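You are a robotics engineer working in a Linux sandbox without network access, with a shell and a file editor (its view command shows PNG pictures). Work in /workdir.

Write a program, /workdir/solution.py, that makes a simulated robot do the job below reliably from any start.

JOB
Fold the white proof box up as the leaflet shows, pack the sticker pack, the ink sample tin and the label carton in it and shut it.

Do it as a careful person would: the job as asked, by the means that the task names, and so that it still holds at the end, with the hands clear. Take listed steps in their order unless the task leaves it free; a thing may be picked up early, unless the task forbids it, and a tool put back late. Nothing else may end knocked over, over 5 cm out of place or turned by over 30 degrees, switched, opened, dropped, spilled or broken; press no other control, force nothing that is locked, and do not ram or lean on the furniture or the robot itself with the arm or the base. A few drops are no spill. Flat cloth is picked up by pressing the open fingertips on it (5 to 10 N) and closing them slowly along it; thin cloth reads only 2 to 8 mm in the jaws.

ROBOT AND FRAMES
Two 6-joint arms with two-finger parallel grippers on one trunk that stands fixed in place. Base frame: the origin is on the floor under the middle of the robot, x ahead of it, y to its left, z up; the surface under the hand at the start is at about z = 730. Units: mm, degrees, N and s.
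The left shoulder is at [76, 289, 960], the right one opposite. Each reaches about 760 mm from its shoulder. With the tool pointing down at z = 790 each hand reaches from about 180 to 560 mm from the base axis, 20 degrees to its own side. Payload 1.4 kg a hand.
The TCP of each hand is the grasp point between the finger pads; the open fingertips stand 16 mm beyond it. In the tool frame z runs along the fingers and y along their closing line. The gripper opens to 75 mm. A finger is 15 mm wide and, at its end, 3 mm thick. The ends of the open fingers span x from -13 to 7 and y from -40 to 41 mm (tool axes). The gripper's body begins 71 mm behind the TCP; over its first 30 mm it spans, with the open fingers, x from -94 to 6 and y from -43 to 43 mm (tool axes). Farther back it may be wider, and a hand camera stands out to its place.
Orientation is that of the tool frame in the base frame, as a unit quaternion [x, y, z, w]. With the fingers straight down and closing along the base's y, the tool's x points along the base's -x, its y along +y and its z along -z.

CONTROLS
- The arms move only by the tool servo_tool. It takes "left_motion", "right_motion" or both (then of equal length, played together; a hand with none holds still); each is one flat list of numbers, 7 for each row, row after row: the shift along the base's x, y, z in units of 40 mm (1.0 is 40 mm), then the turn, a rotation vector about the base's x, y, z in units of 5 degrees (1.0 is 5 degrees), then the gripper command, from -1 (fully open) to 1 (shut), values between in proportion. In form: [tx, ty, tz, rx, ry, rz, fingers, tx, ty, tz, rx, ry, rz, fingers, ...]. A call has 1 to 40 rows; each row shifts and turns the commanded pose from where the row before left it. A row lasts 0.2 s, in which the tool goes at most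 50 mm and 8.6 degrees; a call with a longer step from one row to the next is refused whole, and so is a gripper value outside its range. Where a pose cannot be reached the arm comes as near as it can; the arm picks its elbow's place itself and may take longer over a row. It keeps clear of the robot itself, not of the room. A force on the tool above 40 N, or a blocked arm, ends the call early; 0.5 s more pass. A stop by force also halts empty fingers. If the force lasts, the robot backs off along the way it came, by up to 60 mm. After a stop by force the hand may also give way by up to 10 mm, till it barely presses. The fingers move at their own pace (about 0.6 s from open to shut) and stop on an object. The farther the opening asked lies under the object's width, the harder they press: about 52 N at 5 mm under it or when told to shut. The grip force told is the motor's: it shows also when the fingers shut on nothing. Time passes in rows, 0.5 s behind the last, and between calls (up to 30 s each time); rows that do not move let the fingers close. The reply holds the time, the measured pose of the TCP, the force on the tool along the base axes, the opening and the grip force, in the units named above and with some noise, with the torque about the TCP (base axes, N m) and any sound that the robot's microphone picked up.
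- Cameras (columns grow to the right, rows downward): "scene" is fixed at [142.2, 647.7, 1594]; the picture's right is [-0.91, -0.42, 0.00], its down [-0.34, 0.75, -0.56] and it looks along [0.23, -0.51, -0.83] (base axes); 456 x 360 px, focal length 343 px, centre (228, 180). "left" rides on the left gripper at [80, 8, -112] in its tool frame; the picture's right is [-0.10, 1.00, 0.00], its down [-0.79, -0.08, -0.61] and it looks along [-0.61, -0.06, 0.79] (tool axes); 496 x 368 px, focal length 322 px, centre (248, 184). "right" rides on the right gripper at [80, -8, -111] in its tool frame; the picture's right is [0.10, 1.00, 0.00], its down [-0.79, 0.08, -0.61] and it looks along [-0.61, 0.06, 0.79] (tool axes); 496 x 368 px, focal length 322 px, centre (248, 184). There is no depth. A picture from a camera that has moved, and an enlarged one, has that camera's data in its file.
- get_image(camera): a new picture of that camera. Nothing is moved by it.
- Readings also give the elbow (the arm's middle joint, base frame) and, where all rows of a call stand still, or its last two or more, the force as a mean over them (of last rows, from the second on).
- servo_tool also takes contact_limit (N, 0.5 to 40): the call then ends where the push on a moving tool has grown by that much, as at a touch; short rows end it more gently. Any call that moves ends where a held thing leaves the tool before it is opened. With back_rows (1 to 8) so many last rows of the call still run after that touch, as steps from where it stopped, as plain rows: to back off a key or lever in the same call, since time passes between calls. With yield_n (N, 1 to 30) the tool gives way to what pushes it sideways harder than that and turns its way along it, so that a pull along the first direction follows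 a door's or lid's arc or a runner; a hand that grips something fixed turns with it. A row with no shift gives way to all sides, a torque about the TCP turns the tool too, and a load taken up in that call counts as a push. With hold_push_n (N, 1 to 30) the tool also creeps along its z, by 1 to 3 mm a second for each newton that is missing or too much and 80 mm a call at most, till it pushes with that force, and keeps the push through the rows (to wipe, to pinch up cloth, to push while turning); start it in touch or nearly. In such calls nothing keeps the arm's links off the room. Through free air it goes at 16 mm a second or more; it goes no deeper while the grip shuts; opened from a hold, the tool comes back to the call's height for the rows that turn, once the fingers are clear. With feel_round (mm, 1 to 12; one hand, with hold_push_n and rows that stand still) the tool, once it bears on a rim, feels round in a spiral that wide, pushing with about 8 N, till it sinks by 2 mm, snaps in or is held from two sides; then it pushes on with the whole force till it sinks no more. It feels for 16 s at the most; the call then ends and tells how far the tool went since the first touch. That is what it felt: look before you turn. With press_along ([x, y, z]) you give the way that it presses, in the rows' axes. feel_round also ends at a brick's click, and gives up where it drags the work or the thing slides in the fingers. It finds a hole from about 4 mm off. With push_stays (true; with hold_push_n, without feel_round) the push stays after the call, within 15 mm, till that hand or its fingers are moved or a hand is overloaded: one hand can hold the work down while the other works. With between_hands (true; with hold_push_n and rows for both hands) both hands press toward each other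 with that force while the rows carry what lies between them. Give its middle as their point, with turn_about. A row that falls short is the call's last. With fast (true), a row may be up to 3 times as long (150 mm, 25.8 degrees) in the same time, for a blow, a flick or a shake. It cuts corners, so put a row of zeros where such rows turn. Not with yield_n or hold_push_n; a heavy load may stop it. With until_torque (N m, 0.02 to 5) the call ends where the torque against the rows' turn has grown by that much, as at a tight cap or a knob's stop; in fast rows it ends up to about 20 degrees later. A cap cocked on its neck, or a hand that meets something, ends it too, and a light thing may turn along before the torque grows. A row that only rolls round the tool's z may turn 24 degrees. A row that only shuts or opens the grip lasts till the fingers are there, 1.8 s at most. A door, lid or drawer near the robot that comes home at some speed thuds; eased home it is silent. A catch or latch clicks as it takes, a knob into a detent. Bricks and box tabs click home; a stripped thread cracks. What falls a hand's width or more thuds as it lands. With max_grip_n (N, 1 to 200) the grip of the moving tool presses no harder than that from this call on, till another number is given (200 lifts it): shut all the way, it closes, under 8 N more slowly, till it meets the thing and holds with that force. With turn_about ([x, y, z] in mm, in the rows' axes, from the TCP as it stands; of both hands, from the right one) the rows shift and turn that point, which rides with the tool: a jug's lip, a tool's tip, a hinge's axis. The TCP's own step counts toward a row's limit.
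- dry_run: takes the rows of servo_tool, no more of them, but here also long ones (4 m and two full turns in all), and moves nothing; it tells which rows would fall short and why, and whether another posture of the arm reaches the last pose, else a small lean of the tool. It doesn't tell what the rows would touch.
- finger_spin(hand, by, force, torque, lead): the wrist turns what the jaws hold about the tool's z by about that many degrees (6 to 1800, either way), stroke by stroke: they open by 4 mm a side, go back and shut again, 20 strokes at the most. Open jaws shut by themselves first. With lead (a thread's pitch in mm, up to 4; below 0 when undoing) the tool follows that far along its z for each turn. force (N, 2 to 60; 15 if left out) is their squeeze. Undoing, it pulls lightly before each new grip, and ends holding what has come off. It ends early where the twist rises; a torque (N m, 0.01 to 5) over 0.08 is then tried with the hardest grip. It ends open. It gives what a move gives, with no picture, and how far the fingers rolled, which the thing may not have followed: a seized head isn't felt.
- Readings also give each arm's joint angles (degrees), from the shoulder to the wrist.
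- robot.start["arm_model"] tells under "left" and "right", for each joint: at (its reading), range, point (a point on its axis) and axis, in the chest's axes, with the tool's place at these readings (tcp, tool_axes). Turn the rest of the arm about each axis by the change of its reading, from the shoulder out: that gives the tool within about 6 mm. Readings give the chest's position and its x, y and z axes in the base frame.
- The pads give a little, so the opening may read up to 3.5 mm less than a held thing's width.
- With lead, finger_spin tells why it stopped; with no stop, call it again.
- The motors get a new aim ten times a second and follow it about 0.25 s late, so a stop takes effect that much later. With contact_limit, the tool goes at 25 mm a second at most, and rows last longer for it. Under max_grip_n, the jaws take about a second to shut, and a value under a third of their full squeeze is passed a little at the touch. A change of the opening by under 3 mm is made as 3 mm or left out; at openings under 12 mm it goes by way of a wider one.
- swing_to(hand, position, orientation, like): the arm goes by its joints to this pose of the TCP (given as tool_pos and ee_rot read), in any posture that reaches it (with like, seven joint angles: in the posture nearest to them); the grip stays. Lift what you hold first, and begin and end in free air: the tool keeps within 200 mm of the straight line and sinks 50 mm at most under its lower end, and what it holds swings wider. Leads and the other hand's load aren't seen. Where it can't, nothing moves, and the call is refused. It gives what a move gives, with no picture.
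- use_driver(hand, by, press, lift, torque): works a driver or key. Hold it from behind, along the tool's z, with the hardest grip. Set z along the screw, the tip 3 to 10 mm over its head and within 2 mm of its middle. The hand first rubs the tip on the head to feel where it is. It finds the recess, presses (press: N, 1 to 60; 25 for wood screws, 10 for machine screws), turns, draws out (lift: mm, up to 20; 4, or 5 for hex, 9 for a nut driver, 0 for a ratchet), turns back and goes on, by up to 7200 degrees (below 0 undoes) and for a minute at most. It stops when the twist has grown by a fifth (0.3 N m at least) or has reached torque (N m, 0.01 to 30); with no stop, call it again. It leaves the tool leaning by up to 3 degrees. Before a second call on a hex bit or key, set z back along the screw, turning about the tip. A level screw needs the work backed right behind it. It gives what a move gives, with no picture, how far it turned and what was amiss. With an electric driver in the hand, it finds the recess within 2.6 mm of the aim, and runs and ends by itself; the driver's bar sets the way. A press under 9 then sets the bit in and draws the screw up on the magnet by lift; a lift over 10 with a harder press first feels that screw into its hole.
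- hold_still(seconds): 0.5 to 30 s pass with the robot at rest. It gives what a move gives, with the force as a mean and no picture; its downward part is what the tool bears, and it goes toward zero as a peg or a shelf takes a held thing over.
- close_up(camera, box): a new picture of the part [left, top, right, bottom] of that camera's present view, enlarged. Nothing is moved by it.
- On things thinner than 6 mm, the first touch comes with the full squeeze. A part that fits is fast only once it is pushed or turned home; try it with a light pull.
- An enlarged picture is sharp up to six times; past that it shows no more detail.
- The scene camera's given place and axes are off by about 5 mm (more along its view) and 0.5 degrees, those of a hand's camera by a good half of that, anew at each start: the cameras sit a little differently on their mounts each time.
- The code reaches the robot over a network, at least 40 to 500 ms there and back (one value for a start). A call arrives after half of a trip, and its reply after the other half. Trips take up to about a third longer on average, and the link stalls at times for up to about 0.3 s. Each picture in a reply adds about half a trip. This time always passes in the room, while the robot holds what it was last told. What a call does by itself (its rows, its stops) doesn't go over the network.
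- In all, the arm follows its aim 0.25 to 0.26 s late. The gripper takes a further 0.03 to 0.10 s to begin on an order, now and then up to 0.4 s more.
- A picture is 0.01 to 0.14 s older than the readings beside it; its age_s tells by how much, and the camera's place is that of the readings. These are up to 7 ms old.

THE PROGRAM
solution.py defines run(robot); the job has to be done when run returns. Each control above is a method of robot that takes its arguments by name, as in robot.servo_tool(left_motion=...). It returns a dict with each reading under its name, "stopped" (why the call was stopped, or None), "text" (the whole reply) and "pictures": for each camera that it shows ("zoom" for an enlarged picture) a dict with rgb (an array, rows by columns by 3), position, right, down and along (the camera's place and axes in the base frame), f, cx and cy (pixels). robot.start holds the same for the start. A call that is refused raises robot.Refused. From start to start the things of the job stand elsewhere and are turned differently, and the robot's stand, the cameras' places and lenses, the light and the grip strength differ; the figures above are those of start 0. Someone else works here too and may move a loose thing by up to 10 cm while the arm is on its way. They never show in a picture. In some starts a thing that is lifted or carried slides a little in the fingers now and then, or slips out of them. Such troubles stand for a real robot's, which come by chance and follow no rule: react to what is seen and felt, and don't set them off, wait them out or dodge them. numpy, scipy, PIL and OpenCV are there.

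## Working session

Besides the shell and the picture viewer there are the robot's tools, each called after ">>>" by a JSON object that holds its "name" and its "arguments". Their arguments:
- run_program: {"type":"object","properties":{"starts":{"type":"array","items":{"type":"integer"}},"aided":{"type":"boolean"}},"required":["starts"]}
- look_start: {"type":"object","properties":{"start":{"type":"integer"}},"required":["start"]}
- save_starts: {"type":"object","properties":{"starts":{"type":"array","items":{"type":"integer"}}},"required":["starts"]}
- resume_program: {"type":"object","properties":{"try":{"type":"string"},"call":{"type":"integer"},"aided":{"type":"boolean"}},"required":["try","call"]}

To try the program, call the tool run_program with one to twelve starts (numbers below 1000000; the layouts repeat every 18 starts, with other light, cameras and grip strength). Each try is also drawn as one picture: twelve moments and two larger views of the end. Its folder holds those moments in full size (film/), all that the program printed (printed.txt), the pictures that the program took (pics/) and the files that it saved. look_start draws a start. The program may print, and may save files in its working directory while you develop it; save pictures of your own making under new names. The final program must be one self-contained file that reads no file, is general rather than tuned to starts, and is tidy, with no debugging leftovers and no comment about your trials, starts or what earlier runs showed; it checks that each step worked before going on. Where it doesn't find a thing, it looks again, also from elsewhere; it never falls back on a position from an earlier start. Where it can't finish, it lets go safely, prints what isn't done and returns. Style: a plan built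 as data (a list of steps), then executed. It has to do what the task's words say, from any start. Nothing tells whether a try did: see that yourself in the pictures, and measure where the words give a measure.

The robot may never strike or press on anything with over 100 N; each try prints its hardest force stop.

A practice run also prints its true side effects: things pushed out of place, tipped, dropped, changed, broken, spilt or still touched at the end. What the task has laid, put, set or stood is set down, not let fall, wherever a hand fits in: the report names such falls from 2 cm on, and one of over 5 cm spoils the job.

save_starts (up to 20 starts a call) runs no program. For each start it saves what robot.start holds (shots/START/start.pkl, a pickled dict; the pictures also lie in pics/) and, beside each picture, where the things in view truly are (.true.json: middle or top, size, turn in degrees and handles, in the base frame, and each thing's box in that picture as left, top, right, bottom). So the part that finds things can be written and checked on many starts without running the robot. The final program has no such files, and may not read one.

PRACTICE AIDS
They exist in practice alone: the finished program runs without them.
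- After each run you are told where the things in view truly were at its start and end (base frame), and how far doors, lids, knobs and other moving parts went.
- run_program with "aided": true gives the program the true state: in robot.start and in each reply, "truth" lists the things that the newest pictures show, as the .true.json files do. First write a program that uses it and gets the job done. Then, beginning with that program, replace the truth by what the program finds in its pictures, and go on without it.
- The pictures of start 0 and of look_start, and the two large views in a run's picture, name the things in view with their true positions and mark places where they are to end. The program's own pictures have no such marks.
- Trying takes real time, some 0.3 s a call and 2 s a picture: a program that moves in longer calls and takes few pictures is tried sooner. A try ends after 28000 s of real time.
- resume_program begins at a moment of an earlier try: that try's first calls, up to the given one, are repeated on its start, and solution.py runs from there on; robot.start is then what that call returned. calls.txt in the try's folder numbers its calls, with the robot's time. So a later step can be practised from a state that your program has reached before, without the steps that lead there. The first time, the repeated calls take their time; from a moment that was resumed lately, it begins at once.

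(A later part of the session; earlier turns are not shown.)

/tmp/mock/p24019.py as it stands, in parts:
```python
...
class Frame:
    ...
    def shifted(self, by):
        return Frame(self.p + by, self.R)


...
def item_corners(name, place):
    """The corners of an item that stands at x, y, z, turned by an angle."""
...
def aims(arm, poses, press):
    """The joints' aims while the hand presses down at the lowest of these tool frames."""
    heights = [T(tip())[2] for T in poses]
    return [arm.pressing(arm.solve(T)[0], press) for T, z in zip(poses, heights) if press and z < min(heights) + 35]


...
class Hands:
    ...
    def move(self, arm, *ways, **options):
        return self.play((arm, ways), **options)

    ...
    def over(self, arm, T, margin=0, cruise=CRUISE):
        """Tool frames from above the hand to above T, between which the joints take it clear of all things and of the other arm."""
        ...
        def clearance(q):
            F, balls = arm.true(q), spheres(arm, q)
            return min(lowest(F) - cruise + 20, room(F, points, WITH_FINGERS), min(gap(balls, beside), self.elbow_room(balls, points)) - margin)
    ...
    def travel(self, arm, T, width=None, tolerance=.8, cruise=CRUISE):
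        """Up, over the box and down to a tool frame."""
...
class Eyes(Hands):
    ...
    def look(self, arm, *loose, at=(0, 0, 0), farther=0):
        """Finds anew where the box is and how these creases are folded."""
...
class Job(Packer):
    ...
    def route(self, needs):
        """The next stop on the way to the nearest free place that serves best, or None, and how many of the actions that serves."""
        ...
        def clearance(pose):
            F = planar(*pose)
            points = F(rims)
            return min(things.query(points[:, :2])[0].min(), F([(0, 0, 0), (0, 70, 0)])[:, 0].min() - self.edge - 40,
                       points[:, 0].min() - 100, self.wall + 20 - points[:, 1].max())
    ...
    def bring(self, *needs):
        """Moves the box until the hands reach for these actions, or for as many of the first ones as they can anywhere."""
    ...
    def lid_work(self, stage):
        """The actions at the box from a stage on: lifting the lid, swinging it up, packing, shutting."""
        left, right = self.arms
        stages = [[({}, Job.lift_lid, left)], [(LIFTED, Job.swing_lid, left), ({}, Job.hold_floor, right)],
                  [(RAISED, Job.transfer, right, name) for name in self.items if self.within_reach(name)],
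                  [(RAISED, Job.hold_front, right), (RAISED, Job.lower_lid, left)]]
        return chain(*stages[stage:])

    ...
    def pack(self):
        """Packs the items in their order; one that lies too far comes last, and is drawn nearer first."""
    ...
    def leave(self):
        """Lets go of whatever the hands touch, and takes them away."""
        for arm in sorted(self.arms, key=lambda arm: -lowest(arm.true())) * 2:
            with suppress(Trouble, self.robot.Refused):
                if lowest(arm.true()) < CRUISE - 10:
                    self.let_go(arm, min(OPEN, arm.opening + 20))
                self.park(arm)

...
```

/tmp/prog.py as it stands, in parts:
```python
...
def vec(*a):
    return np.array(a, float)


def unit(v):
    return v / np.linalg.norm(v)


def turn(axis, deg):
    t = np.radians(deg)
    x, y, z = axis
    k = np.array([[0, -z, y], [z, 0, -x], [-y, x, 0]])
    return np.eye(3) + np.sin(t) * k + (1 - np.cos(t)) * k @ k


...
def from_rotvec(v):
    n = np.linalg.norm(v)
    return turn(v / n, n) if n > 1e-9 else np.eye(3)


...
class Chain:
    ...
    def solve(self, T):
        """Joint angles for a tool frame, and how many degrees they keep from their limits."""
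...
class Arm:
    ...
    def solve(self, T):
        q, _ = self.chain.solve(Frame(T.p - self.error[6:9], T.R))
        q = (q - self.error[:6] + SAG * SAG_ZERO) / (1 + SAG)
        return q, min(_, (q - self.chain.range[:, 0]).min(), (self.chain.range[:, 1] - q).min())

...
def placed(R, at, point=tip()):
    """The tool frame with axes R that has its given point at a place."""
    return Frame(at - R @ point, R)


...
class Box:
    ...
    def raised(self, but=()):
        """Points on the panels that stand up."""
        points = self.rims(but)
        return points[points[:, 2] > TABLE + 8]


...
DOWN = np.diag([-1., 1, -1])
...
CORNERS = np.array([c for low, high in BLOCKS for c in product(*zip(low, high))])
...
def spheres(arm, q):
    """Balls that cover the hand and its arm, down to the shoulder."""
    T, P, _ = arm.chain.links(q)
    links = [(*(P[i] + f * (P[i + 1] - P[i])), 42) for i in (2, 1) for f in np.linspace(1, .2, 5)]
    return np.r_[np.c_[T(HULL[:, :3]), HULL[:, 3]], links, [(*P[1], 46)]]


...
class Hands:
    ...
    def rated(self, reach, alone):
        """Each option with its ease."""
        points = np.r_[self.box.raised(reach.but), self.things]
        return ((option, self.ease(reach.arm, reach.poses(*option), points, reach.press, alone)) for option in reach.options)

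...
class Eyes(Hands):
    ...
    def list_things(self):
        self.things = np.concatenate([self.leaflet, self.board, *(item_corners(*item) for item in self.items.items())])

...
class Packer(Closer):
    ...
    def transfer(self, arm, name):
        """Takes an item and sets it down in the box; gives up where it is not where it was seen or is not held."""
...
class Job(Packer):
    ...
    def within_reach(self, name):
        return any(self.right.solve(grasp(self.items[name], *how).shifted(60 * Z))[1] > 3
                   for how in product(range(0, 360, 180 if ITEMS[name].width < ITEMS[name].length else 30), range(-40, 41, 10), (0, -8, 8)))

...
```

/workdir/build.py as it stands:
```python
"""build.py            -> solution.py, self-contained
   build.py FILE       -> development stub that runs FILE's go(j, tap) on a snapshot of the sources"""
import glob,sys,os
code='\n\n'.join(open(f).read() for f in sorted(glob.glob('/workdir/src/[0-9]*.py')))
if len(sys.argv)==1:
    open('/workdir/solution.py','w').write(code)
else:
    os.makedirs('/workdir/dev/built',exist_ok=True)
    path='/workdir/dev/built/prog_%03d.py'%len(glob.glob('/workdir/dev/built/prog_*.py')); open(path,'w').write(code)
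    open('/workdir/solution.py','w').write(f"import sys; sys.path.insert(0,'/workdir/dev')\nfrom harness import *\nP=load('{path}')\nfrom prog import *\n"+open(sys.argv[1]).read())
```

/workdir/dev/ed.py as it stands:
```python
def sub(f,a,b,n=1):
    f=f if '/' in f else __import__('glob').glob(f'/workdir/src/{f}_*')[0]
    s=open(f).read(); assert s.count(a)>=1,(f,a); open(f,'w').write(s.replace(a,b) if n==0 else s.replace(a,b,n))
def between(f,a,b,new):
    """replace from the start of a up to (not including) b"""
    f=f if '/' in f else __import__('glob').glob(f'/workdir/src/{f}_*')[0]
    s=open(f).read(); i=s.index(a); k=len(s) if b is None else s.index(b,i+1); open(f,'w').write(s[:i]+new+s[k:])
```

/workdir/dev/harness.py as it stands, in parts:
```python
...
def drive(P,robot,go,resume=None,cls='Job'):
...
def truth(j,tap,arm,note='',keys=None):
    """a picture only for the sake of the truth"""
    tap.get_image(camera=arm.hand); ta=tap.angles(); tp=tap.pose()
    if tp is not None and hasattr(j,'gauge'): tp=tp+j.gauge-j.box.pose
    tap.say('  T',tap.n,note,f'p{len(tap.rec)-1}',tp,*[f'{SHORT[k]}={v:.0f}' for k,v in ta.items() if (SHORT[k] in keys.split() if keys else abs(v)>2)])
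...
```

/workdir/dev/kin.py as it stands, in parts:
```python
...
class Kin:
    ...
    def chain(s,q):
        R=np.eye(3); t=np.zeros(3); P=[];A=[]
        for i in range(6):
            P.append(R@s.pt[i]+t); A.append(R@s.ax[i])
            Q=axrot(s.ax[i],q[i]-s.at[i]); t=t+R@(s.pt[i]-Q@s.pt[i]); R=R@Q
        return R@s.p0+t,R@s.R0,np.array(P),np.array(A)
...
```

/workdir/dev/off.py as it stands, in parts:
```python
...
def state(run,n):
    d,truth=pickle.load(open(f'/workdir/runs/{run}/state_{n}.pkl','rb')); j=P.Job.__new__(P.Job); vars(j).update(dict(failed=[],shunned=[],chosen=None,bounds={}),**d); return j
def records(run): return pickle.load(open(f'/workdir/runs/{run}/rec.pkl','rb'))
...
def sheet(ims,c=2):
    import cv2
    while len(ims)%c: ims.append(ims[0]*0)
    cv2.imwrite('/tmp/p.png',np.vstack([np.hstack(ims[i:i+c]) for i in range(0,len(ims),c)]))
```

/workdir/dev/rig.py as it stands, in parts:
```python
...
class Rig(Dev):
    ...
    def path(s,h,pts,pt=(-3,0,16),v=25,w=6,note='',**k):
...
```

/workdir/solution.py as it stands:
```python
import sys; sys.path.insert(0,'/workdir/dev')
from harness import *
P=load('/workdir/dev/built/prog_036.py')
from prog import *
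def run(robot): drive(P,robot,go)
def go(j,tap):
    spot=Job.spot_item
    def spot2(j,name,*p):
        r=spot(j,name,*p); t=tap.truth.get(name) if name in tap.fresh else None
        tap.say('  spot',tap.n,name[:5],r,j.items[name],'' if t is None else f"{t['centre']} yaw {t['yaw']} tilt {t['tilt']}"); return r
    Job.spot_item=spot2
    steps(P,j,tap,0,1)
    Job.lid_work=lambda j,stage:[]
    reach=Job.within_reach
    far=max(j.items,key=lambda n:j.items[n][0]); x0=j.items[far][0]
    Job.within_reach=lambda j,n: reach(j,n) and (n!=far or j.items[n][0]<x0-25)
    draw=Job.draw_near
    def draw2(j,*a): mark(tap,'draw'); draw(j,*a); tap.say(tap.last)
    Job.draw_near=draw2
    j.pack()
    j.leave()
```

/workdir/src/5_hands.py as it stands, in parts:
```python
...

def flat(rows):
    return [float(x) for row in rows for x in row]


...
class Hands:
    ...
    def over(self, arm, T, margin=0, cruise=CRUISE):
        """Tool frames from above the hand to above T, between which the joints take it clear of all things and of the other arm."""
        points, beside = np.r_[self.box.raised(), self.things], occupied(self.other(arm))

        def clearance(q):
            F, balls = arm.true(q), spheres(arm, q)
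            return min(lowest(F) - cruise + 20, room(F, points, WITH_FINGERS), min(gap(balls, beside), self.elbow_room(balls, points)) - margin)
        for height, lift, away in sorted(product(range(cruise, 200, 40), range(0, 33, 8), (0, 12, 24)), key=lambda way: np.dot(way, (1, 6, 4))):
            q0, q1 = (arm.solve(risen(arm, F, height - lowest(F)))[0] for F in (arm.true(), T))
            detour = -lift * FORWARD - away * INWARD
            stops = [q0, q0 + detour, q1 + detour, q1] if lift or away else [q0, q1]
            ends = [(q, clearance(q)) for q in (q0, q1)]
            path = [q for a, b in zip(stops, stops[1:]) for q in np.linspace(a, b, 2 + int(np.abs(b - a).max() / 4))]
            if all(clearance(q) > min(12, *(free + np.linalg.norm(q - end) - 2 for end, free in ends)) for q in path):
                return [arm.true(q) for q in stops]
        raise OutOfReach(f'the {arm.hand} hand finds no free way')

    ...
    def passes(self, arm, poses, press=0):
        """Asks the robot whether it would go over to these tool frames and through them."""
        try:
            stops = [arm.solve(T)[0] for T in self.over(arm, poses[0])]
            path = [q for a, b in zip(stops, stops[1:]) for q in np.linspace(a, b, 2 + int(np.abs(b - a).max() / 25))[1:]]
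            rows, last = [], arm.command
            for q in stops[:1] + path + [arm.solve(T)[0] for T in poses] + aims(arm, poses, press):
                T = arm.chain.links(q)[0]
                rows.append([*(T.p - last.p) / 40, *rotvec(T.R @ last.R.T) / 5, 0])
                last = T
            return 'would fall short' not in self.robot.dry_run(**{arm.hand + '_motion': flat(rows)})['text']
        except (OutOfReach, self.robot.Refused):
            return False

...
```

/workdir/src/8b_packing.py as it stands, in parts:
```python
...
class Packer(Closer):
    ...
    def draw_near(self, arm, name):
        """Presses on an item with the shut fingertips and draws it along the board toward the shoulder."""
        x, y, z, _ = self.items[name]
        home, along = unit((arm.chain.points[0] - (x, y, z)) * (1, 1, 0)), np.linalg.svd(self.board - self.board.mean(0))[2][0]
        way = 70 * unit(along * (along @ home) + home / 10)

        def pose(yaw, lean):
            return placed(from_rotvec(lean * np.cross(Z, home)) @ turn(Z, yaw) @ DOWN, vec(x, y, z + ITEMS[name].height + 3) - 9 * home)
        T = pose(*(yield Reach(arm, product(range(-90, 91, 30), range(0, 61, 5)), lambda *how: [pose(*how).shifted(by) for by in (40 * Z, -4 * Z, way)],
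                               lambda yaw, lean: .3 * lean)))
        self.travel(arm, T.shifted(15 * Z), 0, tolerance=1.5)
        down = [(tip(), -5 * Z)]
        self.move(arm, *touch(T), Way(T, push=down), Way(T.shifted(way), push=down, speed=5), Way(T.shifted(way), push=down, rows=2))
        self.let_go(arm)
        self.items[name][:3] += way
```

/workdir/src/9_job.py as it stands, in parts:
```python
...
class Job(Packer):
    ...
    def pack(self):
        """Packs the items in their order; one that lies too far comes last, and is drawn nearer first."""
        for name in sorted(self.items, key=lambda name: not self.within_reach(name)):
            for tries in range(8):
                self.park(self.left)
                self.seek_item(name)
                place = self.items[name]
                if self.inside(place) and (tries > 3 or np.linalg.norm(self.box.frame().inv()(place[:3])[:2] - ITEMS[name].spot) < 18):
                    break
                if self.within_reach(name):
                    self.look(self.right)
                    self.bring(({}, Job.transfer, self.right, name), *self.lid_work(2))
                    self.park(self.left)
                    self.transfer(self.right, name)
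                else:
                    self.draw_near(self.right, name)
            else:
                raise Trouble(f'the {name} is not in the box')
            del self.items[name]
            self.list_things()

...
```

>>> {"name": "run_program", "arguments": {"starts": [76,94,70], "aided": true}}

```text
start 76: the program ran to its end; ended at 434 s after 236 calls; force stops 0; side effects: none; picture: runs/107_start76/film.png
truly, at the start (base frame, mm): white proof box middle [451.0, 147.0, 731.0], turned -10.0 degrees; sticker pack middle [724.0, -247.0, 749.0], turned 71.0 degrees; white proof box inside top [451.0, 149.0, 733.0], turned -10.0 degrees; ink sample tin middle [645.0, -210.0, 753.0], turned 68.0 degrees; label carton middle [558.0, -185.0, 752.0], turned 64.0 degrees; white proof box left front ear middle [317.0, 56.0, 731.0], turned to -0.0 degrees (shut 90.0, open 0.0); white proof box inner wall middle [422.0, -19.0, 731.0], turned to -0.0 degrees (shut 90.0, open 0.0); white proof box left side middle [336.0, 167.0, 731.0], turned to 0.0 degrees (shut 90.0, open 0.0); white proof box wall top middle [427.0, 9.0, 731.0], turned to -0.0 degrees (shut 90.0, open 0.0); white proof box front wall middle [432.0, 37.0, 731.0], turned to -0.0 degrees (shut 90.0, open 0.0); white proof box left back ear middle [355.0, 277.0, 731.0], turned to 0.0 degrees (shut 90.0, open 0.0); white proof box right front ear middle [546.0, 16.0, 731.0], turned to -0.0 degrees (shut 90.0, open 0.0); proofs board middle [638.0, -213.0, 737.0], turned 68.0 degrees; white proof box back wall middle [470.0, 257.0, 731.0], turned to -0.0 degrees (shut 90.0, open 0.0); white proof box right side middle [566.0, 127.0, 731.0], turned to 0.0 degrees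 (shut 90.0, open 0.0); white proof box left lid wing middle [384.0, 384.0, 731.0], turned to 0.0 degrees (shut 90.0, open 0.0)
truly, at the end (base frame, mm): white proof box middle [415.0, 127.0, 731.0], turned -12.0 degrees; sticker pack middle [625.0, -216.0, 749.0], turned 71.0 degrees; white proof box inside top [415.0, 129.0, 733.0], turned -12.0 degrees; ink sample tin middle [467.0, 146.0, 747.0], turned 112.0 degrees; label carton middle [415.0, 94.0, 746.0], turned -12.0 degrees; white proof box front wall middle [391.0, 18.0, 732.0], turned to 0.0 degrees (shut 90.0, open 0.0); white proof box left front ear middle [277.0, 41.0, 732.0], turned to 0.0 degrees (shut 90.0, open 0.0); white proof box left side middle [300.0, 152.0, 732.0], turned to 0.0 degrees (shut 90.0, open 0.0); white proof box wall top middle [385.0, -10.0, 732.0], turned to -0.0 degrees (shut 90.0, open 0.0); white proof box left lid wing middle [357.0, 366.0, 732.0], turned to 0.0 degrees (shut 90.0, open 0.0); white proof box inner wall middle [380.0, -37.0, 732.0], turned to -0.0 degrees (shut 90.0, open 0.0); white proof box left back ear middle [324.0, 260.0, 732.0], turned to 0.0 degrees (shut 90.0, open 0.0); white proof box back wall middle [438.0, 237.0, 731.0], turned to 0.0 degrees (shut 90.0, open 0.0); white proof box right front ear middle [505.0, -7.0, 732.0], turned to 0.0 degrees (shut 90.0, open 0.0); white proof box right side middle [529.0, 103.0, 732.0], turned to 0.0 degrees (shut 90.0, open 0.0); white proof box lid flap middle [481.0, 440.0, 731.0], turned to 0.0 degrees (shut 90.0, open 0.0)
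truly, parts that move: white proof box left front ear turns from 90 (shut) to 0 (open) degrees: -0 at the start, -0 to -0 on the way, 0 at the end; white proof box inner wall turns from 90 (shut) to 0 (open) degrees: -0 at the start, -0 to -0 on the way, -0 at the end; white proof box left side turns from 90 (shut) to 0 (open) degrees: 0 at the start, 0 to 0 on the way, 0 at the end; white proof box wall top turns from 90 (shut) to 0 (open) degrees: -0 at the start, -0 to -0 on the way, -0 at the end; white proof box front wall turns from 90 (shut) to 0 (open) degrees: -0 at the start, -0 to -0 on the way, 0 at the end; white proof box left back ear turns from 90 (shut) to 0 (open) degrees: 0 at the start, 0 to 0 on the way, 0 at the end; white proof box right front ear turns from 90 (shut) to 0 (open) degrees: -0 at the start, -0 to -0 on the way, 0 at the end; white proof box back wall turns from 90 (shut) to 0 (open) degrees: -0 at the start, -0 to -0 on the way, 0 at the end

start 94: the program ran to its end; ended at 385 s after 234 calls; force stops 0; side effects: none; picture: runs/107_start94/film.png
truly, at the start (base frame, mm): white proof box middle [451.0, 147.0, 731.0], turned -10.0 degrees; sticker pack middle [724.0, -247.0, 749.0], turned 71.0 degrees; white proof box inside top [451.0, 149.0, 733.0], turned -10.0 degrees; label carton middle [558.0, -185.0, 752.0], turned 64.0 degrees; white proof box left front ear middle [317.0, 56.0, 731.0], turned to -0.0 degrees (shut 90.0, open 0.0); white proof box left side middle [336.0, 167.0, 731.0], turned to 0.0 degrees (shut 90.0, open 0.0); white proof box front wall middle [432.0, 37.0, 731.0], turned to -0.0 degrees (shut 90.0, open 0.0); white proof box wall top middle [427.0, 9.0, 731.0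], turned to -0.0 degrees (shut 90.0, open 0.0); white proof box inner wall middle [422.0, -19.0, 731.0], turned to -0.0 degrees (shut 90.0, open 0.0); white proof box left back ear middle [355.0, 277.0, 731.0], turned to 0.0 degrees (shut 90.0, open 0.0); white proof box back wall middle [470.0, 257.0, 731.0], turned to -0.0 degrees (shut 90.0, open 0.0); white proof box right front ear middle [546.0, 16.0, 731.0], turned to -0.0 degrees (shut 90.0, open 0.0); white proof box right side middle [566.0, 127.0, 731.0], turned to 0.0 degrees (shut 90.0, open 0.0); white proof box left lid wing middle [384.0, 384.0, 731.0], turned to 0.0 degrees (shut 90.0, open 0.0); white proof box right back ear middle [585.0, 236.0, 731.0], turned to 0.0 degrees (shut 90.0, open 0.0); white proof box lid middle [489.0, 362.0, 731.0], turned to 0.0 degrees (shut 90.0, open 0.0)
truly, at the end (base frame, mm): white proof box middle [413.0, 126.0, 731.0], turned -12.0 degrees; sticker pack middle [608.0, -213.0, 764.0], turned 50.0 degrees; white proof box inside top [413.0, 128.0, 733.0], turned -12.0 degrees; ink sample tin middle [465.0, 147.0, 747.0], turned 104.0 degrees; label carton middle [418.0, 95.0, 746.0], turned -12.0 degrees; white proof box left lid wing middle [355.0, 365.0, 732.0], turned to 0.0 degrees (shut 90.0, open 0.0); white proof box lid flap middle [480.0, 440.0, 732.0], turned to 0.0 degrees (shut 90.0, open 0.0); white proof box lid middle [458.0, 340.0, 732.0], turned to -0.0 degrees (shut 90.0, open 0.0); white proof box left back ear middle [322.0, 259.0, 732.0], turned to 0.0 degrees (shut 90.0, open 0.0); white proof box back wall middle [436.0, 236.0, 732.0], turned to 0.0 degrees (shut 90.0, open 0.0); white proof box right lid wing middle [563.0, 321.0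, 732.0], turned to 0.0 degrees (shut 90.0, open 0.0); white proof box left side middle [299.0, 151.0, 732.0], turned to 0.0 degrees (shut 90.0, open 0.0); white proof box inner wall middle [378.0, -38.0, 732.0], turned to -0.0 degrees (shut 90.0, open 0.0); white proof box right back ear middle [550.0, 211.0, 732.0], turned to 0.1 degrees (shut 90.0, open 0.0); white proof box wall top middle [384.0, -11.0, 732.0], turned to -0.0 degrees (shut 90.0, open 0.0)
truly, parts that move: white proof box left front ear turns from 90 (shut) to 0 (open) degrees: -0 at the start, -0 to -0 on the way, 0 at the end; white proof box left side turns from 90 (shut) to 0 (open) degrees: 0 at the start, 0 to 0 on the way, 0 at the end; white proof box front wall turns from 90 (shut) to 0 (open) degrees: -0 at the start, -0 to -0 on the way, 0 at the end; white proof box wall top turns from 90 (shut) to 0 (open) degrees: -0 at the start, -0 to -0 on the way, -0 at the end; white proof box inner wall turns from 90 (shut) to 0 (open) degrees: -0 at the start, -0 to -0 on the way, -0 at the end; white proof box left back ear turns from 90 (shut) to 0 (open) degrees: 0 at the start, 0 to 0 on the way, 0 at the end; white proof box back wall turns from 90 (shut) to 0 (open) degrees: -0 at the start, -0 to -0 on the way, 0 at the end; white proof box right front ear turns from 90 (shut) to 0 (open) degrees: -0 at the start, -0 to -0 on the way, 0 at the end

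start 70: the program ran to its end; ended at 371 s after 221 calls; force stops 0; side effects: none; picture: runs/107_start70/film.png
truly, at the start (base frame, mm): white proof box middle [454.0, 100.0, 731.0], turned -12.0 degrees; sticker pack middle [530.0, -173.0, 749.0], turned -135.0 degrees; white proof box inside top [454.0, 102.0, 733.0], turned -12.0 degrees; ink sample tin middle [585.0, -242.0, 753.0], turned -138.0 degrees; label carton middle [651.0, -303.0, 752.0], turned -142.0 degrees; white proof box left front ear middle [317.0, 13.0, 731.0], turned to -0.0 degrees (shut 90.0, open 0.0); white proof box left side middle [339.0, 123.0, 731.0], turned to 0.0 degrees (shut 90.0, open 0.0); white proof box front wall middle [431.0, -9.0, 731.0], turned to -0.0 degrees (shut 90.0, open 0.0); white proof box wall top middle [425.0, -37.0, 731.0], turned to -0.0 degrees (shut 90.0, open 0.0); white proof box inner wall middle [420.0, -65.0, 731.0], turned to -0.0 degrees (shut 90.0, open 0.0); white proof box left back ear middle [362.0, 232.0, 731.0], turned to 0.0 degrees (shut 90.0, open 0.0); white proof box back wall middle [476.0, 210.0, 731.0], turned to -0.0 degrees (shut 90.0, open 0.0); white proof box right front ear middle [545.0, -34.0, 731.0], turned to -0.0 degrees (shut 90.0, open 0.0); white proof box right side middle [568.0, 77.0, 731.0], turned to 0.0 degrees (shut 90.0, open 0.0); white proof box left lid wing middle [394.0, 338.0, 731.0], turned to 0.0 degrees (shut 90.0, open 0.0); proofs board middle [592.0, -242.0, 737.0], turned -138.0 degrees
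truly, at the end (base frame, mm): white proof box middle [454.0, 100.0, 731.0], turned -12.0 degrees; sticker pack middle [429.0, 136.0, 743.0], turned 170.0 degrees; white proof box inside top [454.0, 102.0, 733.0], turned -12.0 degrees; ink sample tin middle [500.0, 125.0, 747.0], turned 152.0 degrees; label carton middle [457.0, 69.0, 746.0], turned 168.0 degrees; white proof box left lid wing middle [394.0, 339.0, 731.0], turned to 0.0 degrees (shut 90.0, open 0.0); white proof box lid flap middle [518.0, 414.0, 731.0], turned to 0.0 degrees (shut 90.0, open 0.0); white proof box left back ear middle [362.0, 232.0, 732.0], turned to 0.0 degrees (shut 90.0, open 0.0); white proof box lid middle [497.0, 314.0, 731.0], turned to -0.0 degrees (shut 90.0, open 0.0); white proof box inner wall middle [420.0, -65.0, 732.0], turned to -0.0 degrees (shut 90.0, open 0.0); proofs board middle [592.0, -242.0, 737.0], turned -138.0 degrees; white proof box back wall middle [476.0, 210.0, 731.0], turned to 0.0 degrees (shut 90.0, open 0.0); white proof box wall top middle [425.0, -37.0, 732.0], turned to -0.0 degrees (shut 90.0, open 0.0); white proof box left front ear middle [317.0, 13.0, 732.0], turned to 0.0 degrees (shut 90.0, open 0.0); white proof box front wall middle [431.0, -9.0, 731.0], turned to 0.0 degrees (shut 90.0, open 0.0); white proof box left side middle [339.0, 124.0, 731.0], turned to 0.0 degrees (shut 90.0, open 0.0)
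truly, parts that move: white proof box left front ear turns from 90 (shut) to 0 (open) degrees: -0 at the start, -0 to -0 on the way, 0 at the end; white proof box left side turns from 90 (shut) to 0 (open) degrees: 0 at the start, 0 to 0 on the way, 0 at the end; white proof box front wall turns from 90 (shut) to 0 (open) degrees: -0 at the start, -0 to -0 on the way, 0 at the end; white proof box wall top turns from 90 (shut) to 0 (open) degrees: -0 at the start, -0 to -0 on the way, -0 at the end; white proof box inner wall turns from 90 (shut) to 0 (open) degrees: -0 at the start, -0 to -0 on the way, -0 at the end; white proof box left back ear turns from 90 (shut) to 0 (open) degrees: 0 at the start, 0 to 0 on the way, 0 at the end; white proof box back wall turns from 90 (shut) to 0 (open) degrees: -0 at the start, -0 to -0 on the way, 0 at the end; white proof box right front ear turns from 90 (shut) to 0 (open) degrees: -0 at the start, -0 to -0 on the way, 0 at the end
```

```bash
cd /workdir; for s in 76 94; do awk '$1=="==" && $4=="draw"{f=1} f{print}' runs/107_start$s/log.txt | grep -v "travel<view\|choose peer\|settle<\|let_go" | sed 's/  */ /g; s/ dq.*//' | cut -c1-170 | head -44; done; cat /tmp/o1.txt | grep -A3 "^Once" | cut -c1-1200
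```

```text
== 205 t377 draw
 choose pack<go r [-90. 45.] ease 12.0
 207 travel<draw_near r [ 385.8 -303.8 44.6] miss [-0.1 -3.1 -2.4] w 24.1 F [-7. -2. 2.]
 210 draw_near<pack r [ 302.5 -297.7 4.8] miss [-13.9 -5.5 -27.2] w 0.0 F [-0. -1. 3.]
draw_near[-90,45]
 spot 216 stick False [ 653.8 -216.4 739. 71.2] [677.0, -232.0, 764.0] yaw 71.0 tilt 90
 spot 220 stick True [ 692.1 -226.1 739. 77.9] [677.0, -232.0, 764.0] yaw 71.0 tilt 90
== 220 t404 draw
 choose pack<go r [-90. 40.] ease 12.0
 222 travel<draw_near r [ 355.6 -296.4 48.3] miss [-0.2 -2.4 1.4] w 0.0 F [1. 1. 1.]
 225 draw_near<pack r [ 287.4 -289.9 23.8] miss [ 1.1 -4.2 -8.2] w 0.0 F [ 1. -1. 5.]
draw_near[-90,40]
 spot 231 stick True [ 621.7 -207.3 739. 71.6] [625.0, -216.0, 749.0] yaw 71.0 tilt 180
 draw_near[-90,40] p45-45 t432 [409.7 132.1 -11.4] e[-1.2 0.4 -0.1] s0.94
 dry right hand would fall short: row 8, 9 (row 8: joint 6 at its end (1 is at the shoulder); short by 420.0 mm and 78.0 degrees; another posture of the arm reaches the l
 why pack<go [180. 40. 0. 180.] ik,room,trunk,other [ 3.1 14.4 21.3 55.1] [3 4 4 3]
e 20, in go
 j.pack()
 ~~~~~~^^
 File "/workdir/dev/built/prog_036.py", line 1889, in pack
 self.transfer(self.right, name)
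 ~~~~~~~~~~~~~^^^^^^^^^^^^^^^^^^
 File "/workdir/dev/built/prog_036.py", line 854, in do
 self.chosen = self.choose(next(running))
 ~~~~~~~~~~~^^^^^^^^^^^^^^^
 File "/workdir/dev/harness.py", line 62, in choose2
 try: o=choose(j,reach)
 ~~~~~~^^^^^^^^^
 File "/workdir/dev/built/prog_036.py", line 1032, in choose
 raise OutOfReach(f'the {reach.arm.hand} hand does not reach')
prog.OutOfReach: the right hand does not reach

end 236 t432
== 187 t319 draw
 choose pack<go r [-90. 45.] ease 12.0
 189 travel<draw_near r [ 386.1 -300.4 47.6] miss [ 0.8 -0.8 0.6] w 33.1 F [-6. -1. 2.]
 190 draw_near<pack r [ 303.2 -299.4 5.4] miss [-12.6 -8.1 -26.6] w 0.0 F [ 1. -1. 2.]
draw_near[-90,45]
 spot 196 stick False [ 652.7 -217. 739. 71.6] [676.0, -233.0, 764.0] yaw 71.0 tilt 90
 spot 200 stick True [ 690.1 -227.7 739. 81.9] [676.0, -233.0, 764.0] yaw 71.0 tilt 90
== 200 t341 draw
 choose pack<go r [-90. 40.] ease 12.0
 202 travel<draw_near r [ 356.5 -294.4 49.7] miss [ 2. -0.2 2.7] w 0.0 F [0. 1. 2.]
 204 draw_near<pack r [ 295.7 -291. 37.6] miss [10.7 -4.9 5.6] w 0.0 F [ 2. -2. 8.]
draw_near[-90,40]
 spot 210 stick False [ 623.5 -206. 739. 81.9] [608.0, -213.0, 764.0] yaw 50.0 tilt 90
 spot 214 stick False [ 623.5 -206. 739. 81.9] [608.0, -213.0, 764.0] yaw 50.0 tilt 90
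 spot 218 stick False [ 623.5 -206. 739. 81.9] [608.0, -213.0, 764.0] yaw 50.0 tilt 90
 spot 222 stick False [ 623.5 -206. 739. 81.9] [608.0, -213.0, 764.0] yaw 50.0 tilt 90
 spot 226 stick False [ 623.5 -206. 739. 81.9] [608.0, -213.0, 764.0] yaw 50.0 tilt 90
 spot 230 stick False [ 623.5 -206. 739. 81.9] [608.0, -213.0, 764.0] yaw 50.0 tilt 90
 spot 234 stick False [ 623.5 -206. 739. 81.9] [608.0, -213.0, 764.0] yaw 50.0 tilt 90
Traceback (most recent call last):
 File "/workdir/dev/harness.py", line 104, in drive
 try: go(j,tap)
 ~~^^^^^^^
 File "solution.py", line 20, in go
 j.pack()
 ~~~~~~^^
 File "/workdir/dev/built/prog_036.py", line 1881, in pack
 self.seek_item(name)
 ~~~~~~~~~~~~~~^^^^^^
 File "/workdir/dev/built/prog_036.py", line 1651, in seek_item
 raise Trouble(f'the {name} is not to be seen')
prog.Trouble: the sticker pack is not to be seen

end 234 t385
Once more, since the left hand does not reach
3 edge358 s>l420,280,-33 ratchet52 ratchet52 roll148 ratchet46!2 ratchet46!1 roll131 lay c>l460,280,-8 roll_ear roll_ear roll_ear roll_ear ratchet46 c>l440,220,0 lift_fron c>l440,200,0 roll_fron c>l520,0,15 ratchet40 ratchet40 ratchet40 roll131!1 WHY lay [-20.   1.] ik,room,trunk,other [  0.4  51.8  56.4 192.1] [2 2 0 0] c>l480,0,15 lay ratchet52 ratchet52 roll152 ratchet52 ratchet52 roll104 c>l460,0,8 hold_floo lift_lid(-1,-15,46) hold_floo swing_lid(40,) transfer(0,-10,0,0) transfer(180,-20,8,0) transfer(180,-30,0,0) hold_fron lower_lid press_lid 242s
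9 edge304 s>l380,280,-15 ratchet52 ratchet52 roll148!2 c>l400,280,-22 ratchet40 ratchet46 roll128 lay roll_ear roll_ear roll_ear!1 roll_ear ratchet46 c>l420,220,-15 lift_fron c>l420,220,-8 roll_fron c>l520,140,30 ratchet40 ratchet46 roll128 lay c>l520,140,38 ratchet52 ratchet52 roll152 ratchet52 ratchet52 roll104 c>l420,100,15 hold_floo lift_lid(-1,-15,46) hold_floo swing_lid(40,) transfer(0,-20,0,0) transfer(0,-30,0,0) transfer(0,-20,0,0) hold_fron lower_lid press_lid 51s
0 edge208 ratchet52 ratchet52 roll148 ratchet52 ratchet52 roll137 lay c>l420,200,-8 roll_ear roll_ear roll_ear roll_ear ratchet46 lift_fron roll_fron c>l400,200,-8 ratchet40 ratchet46!1 roll128 lay c>l380,200,0 ratchet52 ratchet52 roll152!3 c>l380,180,-8 ratchet52 ratchet52 roll104 c>l380,100,8 hold_floo lift_lid(-1,0,46) hold_floo swing_lid(40,) transfer(0,-20,0,0) transfer(0,-30,0,0) transfer(0,-20,0,0) hold_fron lower_lid press_lid 93s
```

```bash
cd /workdir; awk '$1=="==" && $4=="draw"{f=1} f{print}' runs/107_start70/log.txt | grep -v "travel<view\|choose peer\|settle<\|let_go" | sed 's/  */ /g; s/ dq.*//' | cut -c1-170 | head -7;  awk '$1=="==" && $4=="draw"{f=1} f{print}' runs/107_start76/log.txt | sed 's/  */ /g' | sed -n 2,8p; cat > /tmp/a.py <<'E'
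import sys; sys.path.insert(0,'/workdir/dev')
from off import *
import cv2
R=[r for r in records('107_start76') if r['n']>200]
print([r['n'] for r in R])
sheet([np.ascontiguousarray(r['pic']['rgb'][:,:,::-1]) for r in R[:4]])
print([t for r in records('107_start76') for t in r['truth'] if 'board' in t['name']][:1])
E
python3 /tmp/a.py
```

```text
== 184 t305 draw
 choose pack<go r [-90. 25.] ease 12.0
 186 travel<draw_near r [ 282.9 -354.3 53.9] miss [1.3 0.1 0.9] w 24.0 F [-7. -1. 2.]
 189 draw_near<pack r [ 221.5 -327.3 30.7] miss [ 0.1 -8.7 -7.3] w 0.0 F [ 1. -1. 4.]
draw_near[-90,25]
 spot 195 label True [ 598.4 -267.8 739. 34.8] [601.0, -266.0, 752.0] yaw -143.0 tilt 0
 draw_near[-90,25] p39-39 t332 [454. 96.8 -11.8] e[-1.5 -0.9 -0.1] s0.97
 choose pack<go r [-90. 45.] ease 12.0
 207 travel<draw_near r [ 385.8 -303.8 44.6] miss [-0.1 -3.1 -2.4] w 24.1 F [-7. -2. 2.] dq [-0.1 0. 0.3 -0.1 0.4 -0.2]
 208 settle<travel r [ 385.9 -302.5 45.1] miss [ 0. -1.8 -1.8] w 0.0 F [-4. -1. 2.] dq [-0.1 0.1 0.1 -0.1 0. -0.1]
 209 settle<travel r [ 385.7 -300.1 46.7] miss [-0.2 0.6 -0.2] w 0.0 F [-1. 0. 0.] dq [ 0.1 0. 0. -0. 0. 0. ]
 210 draw_near<pack r [ 302.5 -297.7 4.8] miss [-13.9 -5.5 -27.2] w 0.0 F [-0. -1. 3.] dq [-0.1 1.8 0.5 1.8 0.3 -0.4]
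 211 let_go<draw_near r [ 304.5 -299.4 5.9] miss [ 2. -1.6 1.2] w 0.0 F [-0. 0. 1.] dq [-0.2 0. -0. -0.4 0. 0. ]
 212 let_go<draw_near r [ 246.3 -316.2 70.8] miss [ 0.5 -2. -1.9] w 0.0 F [ 3. 2. -1.] dq [-0.1 0.2 -0. -0.1 0.2 0.1]
[201, 205, 216, 220, 231, 235]
[{'name': 'proofs board', 'centre': [638.0, -213.0, 737.0], 'size': [140.0, 280.0, 15.0], 'yaw': 68.0, 'tilt': 0, 'foot_top_z': [730.0, 745.0]}]
```

View /tmp/p.png

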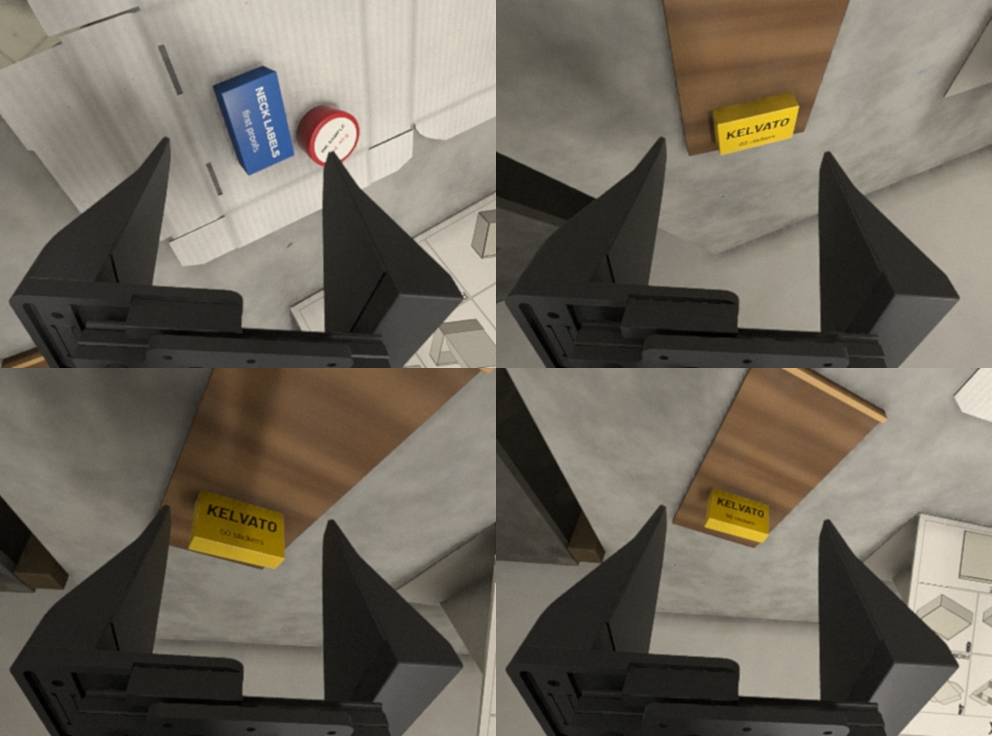

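```bash
cd /workdir; cat > /tmp/a.py <<'E'
import sys; sys.path.insert(0,'/workdir/dev')
from off import *
from itertools import product
from prog import *
j=state('107_start76',205); arm=j.right; name='sticker pack'
x,y,z,yaw=j.items[name]; print(j.items, j.box.pose)
home=unit((arm.chain.points[0]-(x,y,z))*(1,1,0)); pts=np.r_[j.box.raised(),j.things]
for beyond,h in ((9,23),(36,15)):
  print(beyond)
  for ya in (-90,-60,-45,-30,0,30,45,60,90):
    out=[]
    for lean in range(35,70,5):
        T=placed(from_rotvec(lean*np.cross(Z,home))@turn(Z,ya)@DOWN,vec(x,y,z+h)-beyond*home)
        q,m=arm.solve(T); S=spheres(arm,q)
        out.append(f'{lean}:{m:.0f}/{T(CORNERS)[:,2].min()-730:.0f}/{(S[1:,2]-S[1:,3]).min()-730:.0f}')
    print(ya,*out)
along=np.linalg.svd(j.board-j.board.mean(0))[2][0]; along*=np.sign(along@home)
p0=j.items[name].copy()
for way in (along,home):
  for d in range(40,150,10):
    j.items[name]=p0+np.r_[d*way,0]; j.list_things()
    r=j.transfer.reach(j,arm,name); R=[(round(e),o) for o,e in j.rated(r,NOBODY) if e>1.5]
    print(d,j.within_reach(name),len(R),sorted(R)[-2:])
E
python3 /tmp/a.py; cat /tmp/o1.txt /tmp/o2.txt | awk '{printf "%s: ", $1; for(i=2;i<=NF;i++) if($i ~ /roll_fron|WHY|Trouble|Reach|Error/ || (i>1 && $(i+1) ~ /roll_fron/)) printf "%s ", $i; print $NF}'
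```

```text
{'sticker pack': array([ 720.3, -238.3,  739. ,   71.2])} [409.3 132.6 -11.2]
9
-90 35:-3/74/50 40:6/66/39 45:14/57/29 50:21/49/20 55:24/40/10 60:24/31/1 65:24/22/-8
-60 35:-12/79/54 40:-2/71/47 45:7/63/37 50:15/54/28 55:22/42/19 60:27/31/10 65:32/19/2
-45 35:-16/75/59 40:-6/63/52 45:4/50/43 50:12/38/34 55:19/25/26 60:26/13/17 65:31/0/9
-30 35:-18/66/62 40:-8/53/59 45:1/40/51 50:10/27/43 55:18/13/32 60:24/-0/18 65:30/-13/4
0 35:-21/62/64 40:-11/48/63 45:-1/34/52 50:8/20/36 55:16/7/21 60:23/-7/6 65:29/-20/-9
30 35:-20/63/64 40:-10/49/62 45:-0/35/55 50:9/22/44 55:17/8/29 60:24/-5/14 65:29/-19/-1
45 35:-18/68/61 40:-8/56/56 45:2/42/48 50:10/29/39 55:18/16/31 60:25/3/23 65:30/-10/11
60 35:-15/78/57 40:-5/66/51 45:4/54/41 50:13/42/32 55:20/30/24 60:26/17/15 65:31/5/7
90 35:-6/78/54 40:3/71/45 45:11/63/35 50:18/54/26 55:25/46/17 60:30/38/8 65:34/29/-1
36
-90 35:-17/66/42 40:-8/58/33 45:0/49/22 50:7/41/12 55:13/32/2 60:17/23/-7 65:21/14/-16
-60 35:-25/71/45 40:-16/63/38 45:-7/55/30 50:1/46/21 55:8/34/11 60:14/23/3 65:18/11/-6
-45 35:-29/67/50 40:-19/55/43 45:-10/42/36 50:-2/30/28 55:6/17/18 60:12/5/10 65:17/-8/1
-30 35:-32/58/53 40:-22/45/50 45:-12/32/44 50:-4/19/37 55:4/5/24 60:11/-8/10 65:16/-21/-4
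0 35:-35/54/55 40:-24/40/54 45:-15/26/44 50:-6/12/30 55:2/-1/13 60:9/-15/-2 65:15/-28/-17
30 35:-33/55/55 40:-23/41/53 45:-14/27/48 50:-5/14/38 55:3/0/22 60:10/-13/6 65:16/-27/-9
45 35:-31/60/52 40:-21/48/47 45:-12/34/40 50:-3/21/33 55:4/8/24 60:11/-5/15 65:16/-18/3
60 35:-28/70/49 40:-18/58/42 45:-9/46/35 50:-1/34/26 55:6/22/16 60:12/9/8 65:17/-3/-1
90 35:-20/70/46 40:-11/63/38 45:-3/55/29 50:5/46/19 55:11/38/9 60:16/30/0 65:20/21/-9
40 False 0 []
50 False 0 []
60 False 0 []
70 False 0 []
80 True 0 []
90 True 0 []
100 True 1 [(3, (180, 40, 0, 180))]
110 True 1 [(3, (180, 40, 0, 180))]
120 True 1 [(3, (180, 40, 0, 180))]
130 True 2 [(3, (180, 40, 0, 180)), (6, (180, 40, -8, 180))]
140 True 3 [(4, (180, 30, -8, 180)), (6, (180, 40, -8, 180))]
40 False 0 []
50 False 0 []
60 False 0 []
70 False 0 []
80 True 0 []
90 True 0 []
100 True 1 [(3, (180, 40, 0, 180))]
110 True 1 [(3, (180, 40, 0, 180))]
120 True 1 [(3, (180, 40, 0, 180))]
130 True 1 [(3, (180, 40, 0, 180))]
140 True 2 [(3, (180, 40, 0, 180)), (6, (180, 40, -8, 180))]
14: lift_fron roll_fron!2 66s
16: c>l420,220,0 roll_fron 76s
1: lift_fron roll_fron 44s
Once: reach
3: c>l440,200,0 roll_fron WHY 242s
9: c>l420,220,-8 roll_fron 51s
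0: lift_fron roll_fron 93s
2: lift_fron roll_fron!3 60s
5: lift_fron roll_fron 103s
4: lift_fron roll_fron 66s
6: lift_fron roll_fron 118s
7: lift_fron roll_fron!2 93s
8: c>l380,200,0 roll_fron 94s
10: lift_fron roll_fron 61s
11: lift_fron roll_fron 150s
12: lift_fron roll_fron 158s
13: lift_fron roll_fron!1 62s
15: lift_fron roll_fron!1 165s
```

```bash
cd /workdir; cat > /tmp/e.py <<'E'
import sys; sys.path.insert(0,'/workdir/dev')
from ed import *
between('8b','''        """Presses on an item with the shut fingertips''',None,'''        """Hooks the shut fingertips behind an item and draws it along the board toward the shoulder."""
        place = self.items[name]
        home, along = unit((arm.chain.points[0] - place[:3]) * (1, 1, 0)), np.linalg.svd(self.board - self.board.mean(0))[2][0]
        way = unit(along * (along @ home) + home / 10)
        hook = place[:3] + (((item_corners(name, place) - place[:3]) @ way).min() - 10) * way + (ITEMS[name].height - 7) * Z

        def poses(yaw, lean):
            T = placed(from_rotvec(lean * np.cross(Z, home)) @ turn(Z, yaw) @ DOWN, hook)
            return [T.shifted(by) for by in (25 * Z, 0, 75 * way)]
        above, T0, T1 = poses(*(yield Reach(arm, product((-60, -30, 30, 60), range(0, 61, 3)), poses, lambda yaw, lean: .5 * lean)))
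        self.travel(arm, above, 0, tolerance=1.5)
        self.move(arm, Way(T0, speed=6), Way(T0, rows=2), Way(T1, speed=5), Way(T1, rows=2), Way(T1.shifted(50 * Z), speed=12))
        place[:3] += 60 * way
''')
sub('5','''            stops = [arm.solve(T)[0] for T in self.over(arm, poses[0])]
            path = [q for a, b in zip(stops, stops[1:]) for q in np.linspace(a, b, 2 + int(np.abs(b - a).max() / 25))[1:]]
            rows, last = [], arm.command
            for q in stops[:1] + path + [arm.solve(T)[0] for T in poses] + aims(arm, poses, press):
''','''            stops = [arm.solve(T)[0] for T in self.over(arm, poses[0])]
            work = stops[-1:] + [arm.solve(T)[0] for T in poses]
            rows, last = [], arm.command
            for q in stops[:1] + between(stops, 25) + between(work, 100) + aims(arm, poses, press):
''')
sub('5','''            path = [q for a, b in zip(stops, stops[1:]) for q in np.linspace(a, b, 2 + int(np.abs(b - a).max() / 4))]
            if all(clearance(q) > min(12, *(free + np.linalg.norm(q - end) - 2 for end, free in ends)) for q in path):
''','''            if all(clearance(q) > min(12, *(free + np.linalg.norm(q - end) - 2 for end, free in ends)) for q in between(stops, 4)):
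''')
sub('5','''def flat(rows):''','''def between(postures, step):
    """The postures on the way from the first of these through the others, at most so many degrees apart."""
    return [q for a, b in zip(postures, postures[1:]) for q in np.linspace(a, b, 2 + int(np.abs(b - a).max() / step))[1:]]


def flat(rows):''')
sub('9','''                if self.within_reach(name):
                    self.look(self.right)
                    self.bring(({}, Job.transfer, self.right, name), *self.lid_work(2))
''','''                transfer = ({}, Job.transfer, self.right, name)
                if self.within_reach(name) and self.route([transfer])[1]:
                    self.look(self.right)
                    self.bring(transfer, *self.lid_work(2))
''')
E
python3 /tmp/e.py; cat > dev/x_draw.py <<'E'
def run(robot): drive(P,robot,go,[('107_start76',205),('107_start94',187)])
def go(j,tap):
    spot=Job.spot_item
    def spot2(j,name,*p):
        r=spot(j,name,*p); t=tap.truth.get(name) if name in tap.fresh else None
        tap.say('  spot',tap.n,name[:5],r,j.items[name],'' if t is None else f"{t['centre']} yaw {t['yaw']} tilt {t['tilt']}"); return r
    Job.spot_item=spot2
    Job.lid_work=lambda j,stage:[]
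    draw=Job.draw_near
    def draw2(j,*a): draw(j,*a); tap.say(tap.last)
    Job.draw_near=draw2
    j.pack()
    j.leave()
E
python3 build.py dev/x_draw.py
```

```text
(no output)
```

>>> {"name": "resume_program", "arguments": {"try": "107_start76", "call": 205, "aided": true}}

```text
start 76: the program ran to its end; ended at 496 s after 56 calls; force stops 0; side effects: none; picture: runs/108_start76/film.png
truly, at the start (base frame, mm): white proof box middle [451.0, 147.0, 731.0], turned -10.0 degrees; sticker pack middle [724.0, -247.0, 749.0], turned 71.0 degrees; white proof box inside top [451.0, 149.0, 733.0], turned -10.0 degrees; ink sample tin middle [645.0, -210.0, 753.0], turned 68.0 degrees; label carton middle [558.0, -185.0, 752.0], turned 64.0 degrees; white proof box left front ear middle [317.0, 56.0, 731.0], turned to -0.0 degrees (shut 90.0, open 0.0); white proof box inner wall middle [422.0, -19.0, 731.0], turned to -0.0 degrees (shut 90.0, open 0.0); white proof box left side middle [336.0, 167.0, 731.0], turned to 0.0 degrees (shut 90.0, open 0.0); white proof box wall top middle [427.0, 9.0, 731.0], turned to -0.0 degrees (shut 90.0, open 0.0); white proof box front wall middle [432.0, 37.0, 731.0], turned to -0.0 degrees (shut 90.0, open 0.0); white proof box left back ear middle [355.0, 277.0, 731.0], turned to 0.0 degrees (shut 90.0, open 0.0); white proof box right front ear middle [546.0, 16.0, 731.0], turned to -0.0 degrees (shut 90.0, open 0.0); proofs board middle [638.0, -213.0, 737.0], turned 68.0 degrees; white proof box back wall middle [470.0, 257.0, 731.0], turned to -0.0 degrees (shut 90.0, open 0.0); white proof box right side middle [566.0, 127.0, 731.0], turned to 0.0 degrees (shut 90.0, open 0.0); white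 proof box left lid wing middle [384.0, 384.0, 731.0], turned to 0.0 degrees (shut 90.0, open 0.0)
truly, at the end (base frame, mm): white proof box middle [415.0, 127.0, 731.0], turned -12.0 degrees; sticker pack middle [384.0, 162.0, 743.0], turned 169.0 degrees; white proof box inside top [415.0, 129.0, 733.0], turned -12.0 degrees; ink sample tin middle [467.0, 146.0, 747.0], turned 112.0 degrees; label carton middle [416.0, 92.0, 746.0], turned -11.0 degrees; white proof box left lid wing middle [357.0, 366.0, 732.0], turned to 0.0 degrees (shut 90.0, open 0.0); white proof box lid flap middle [481.0, 440.0, 731.0], turned to 0.0 degrees (shut 90.0, open 0.0); white proof box lid middle [460.0, 341.0, 731.0], turned to -0.0 degrees (shut 90.0, open 0.0); white proof box left back ear middle [324.0, 260.0, 732.0], turned to 0.0 degrees (shut 90.0, open 0.0); white proof box back wall middle [438.0, 236.0, 731.0], turned to 0.0 degrees (shut 90.0, open 0.0); white proof box right lid wing middle [565.0, 322.0, 732.0], turned to 0.0 degrees (shut 90.0, open 0.0); white proof box left side middle [301.0, 151.0, 732.0], turned to 0.0 degrees (shut 90.0, open 0.0); white proof box inner wall middle [380.0, -37.0, 732.0], turned to -0.0 degrees (shut 90.0, open 0.0); white proof box wall top middle [386.0, -10.0, 732.0], turned to -0.0 degrees (shut 90.0, open 0.0); white proof box right back ear middle [552.0, 212.0, 732.0], turned to 0.0 degrees (shut 90.0, open 0.0); proofs board middle [638.0, -213.0, 737.0], turned 68.0 degrees
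truly, parts that move: white proof box left front ear turns from 90 (shut) to 0 (open) degrees: -0 at the start, -0 to -0 on the way, 0 at the end; white proof box inner wall turns from 90 (shut) to 0 (open) degrees: -0 at the start, -0 to -0 on the way, -0 at the end; white proof box left side turns from 90 (shut) to 0 (open) degrees: 0 at the start, 0 to 0 on the way, 0 at the end; white proof box wall top turns from 90 (shut) to 0 (open) degrees: -0 at the start, -0 to -0 on the way, -0 at the end; white proof box front wall turns from 90 (shut) to 0 (open) degrees: -0 at the start, -0 to -0 on the way, 0 at the end; white proof box left back ear turns from 90 (shut) to 0 (open) degrees: 0 at the start, 0 to 0 on the way, 0 at the end; white proof box right front ear turns from 90 (shut) to 0 (open) degrees: -0 at the start, -0 to -0 on the way, 0 at the end; white proof box back wall turns from 90 (shut) to 0 (open) degrees: -0 at the start, -0 to -0 on the way, 0 at the end
```

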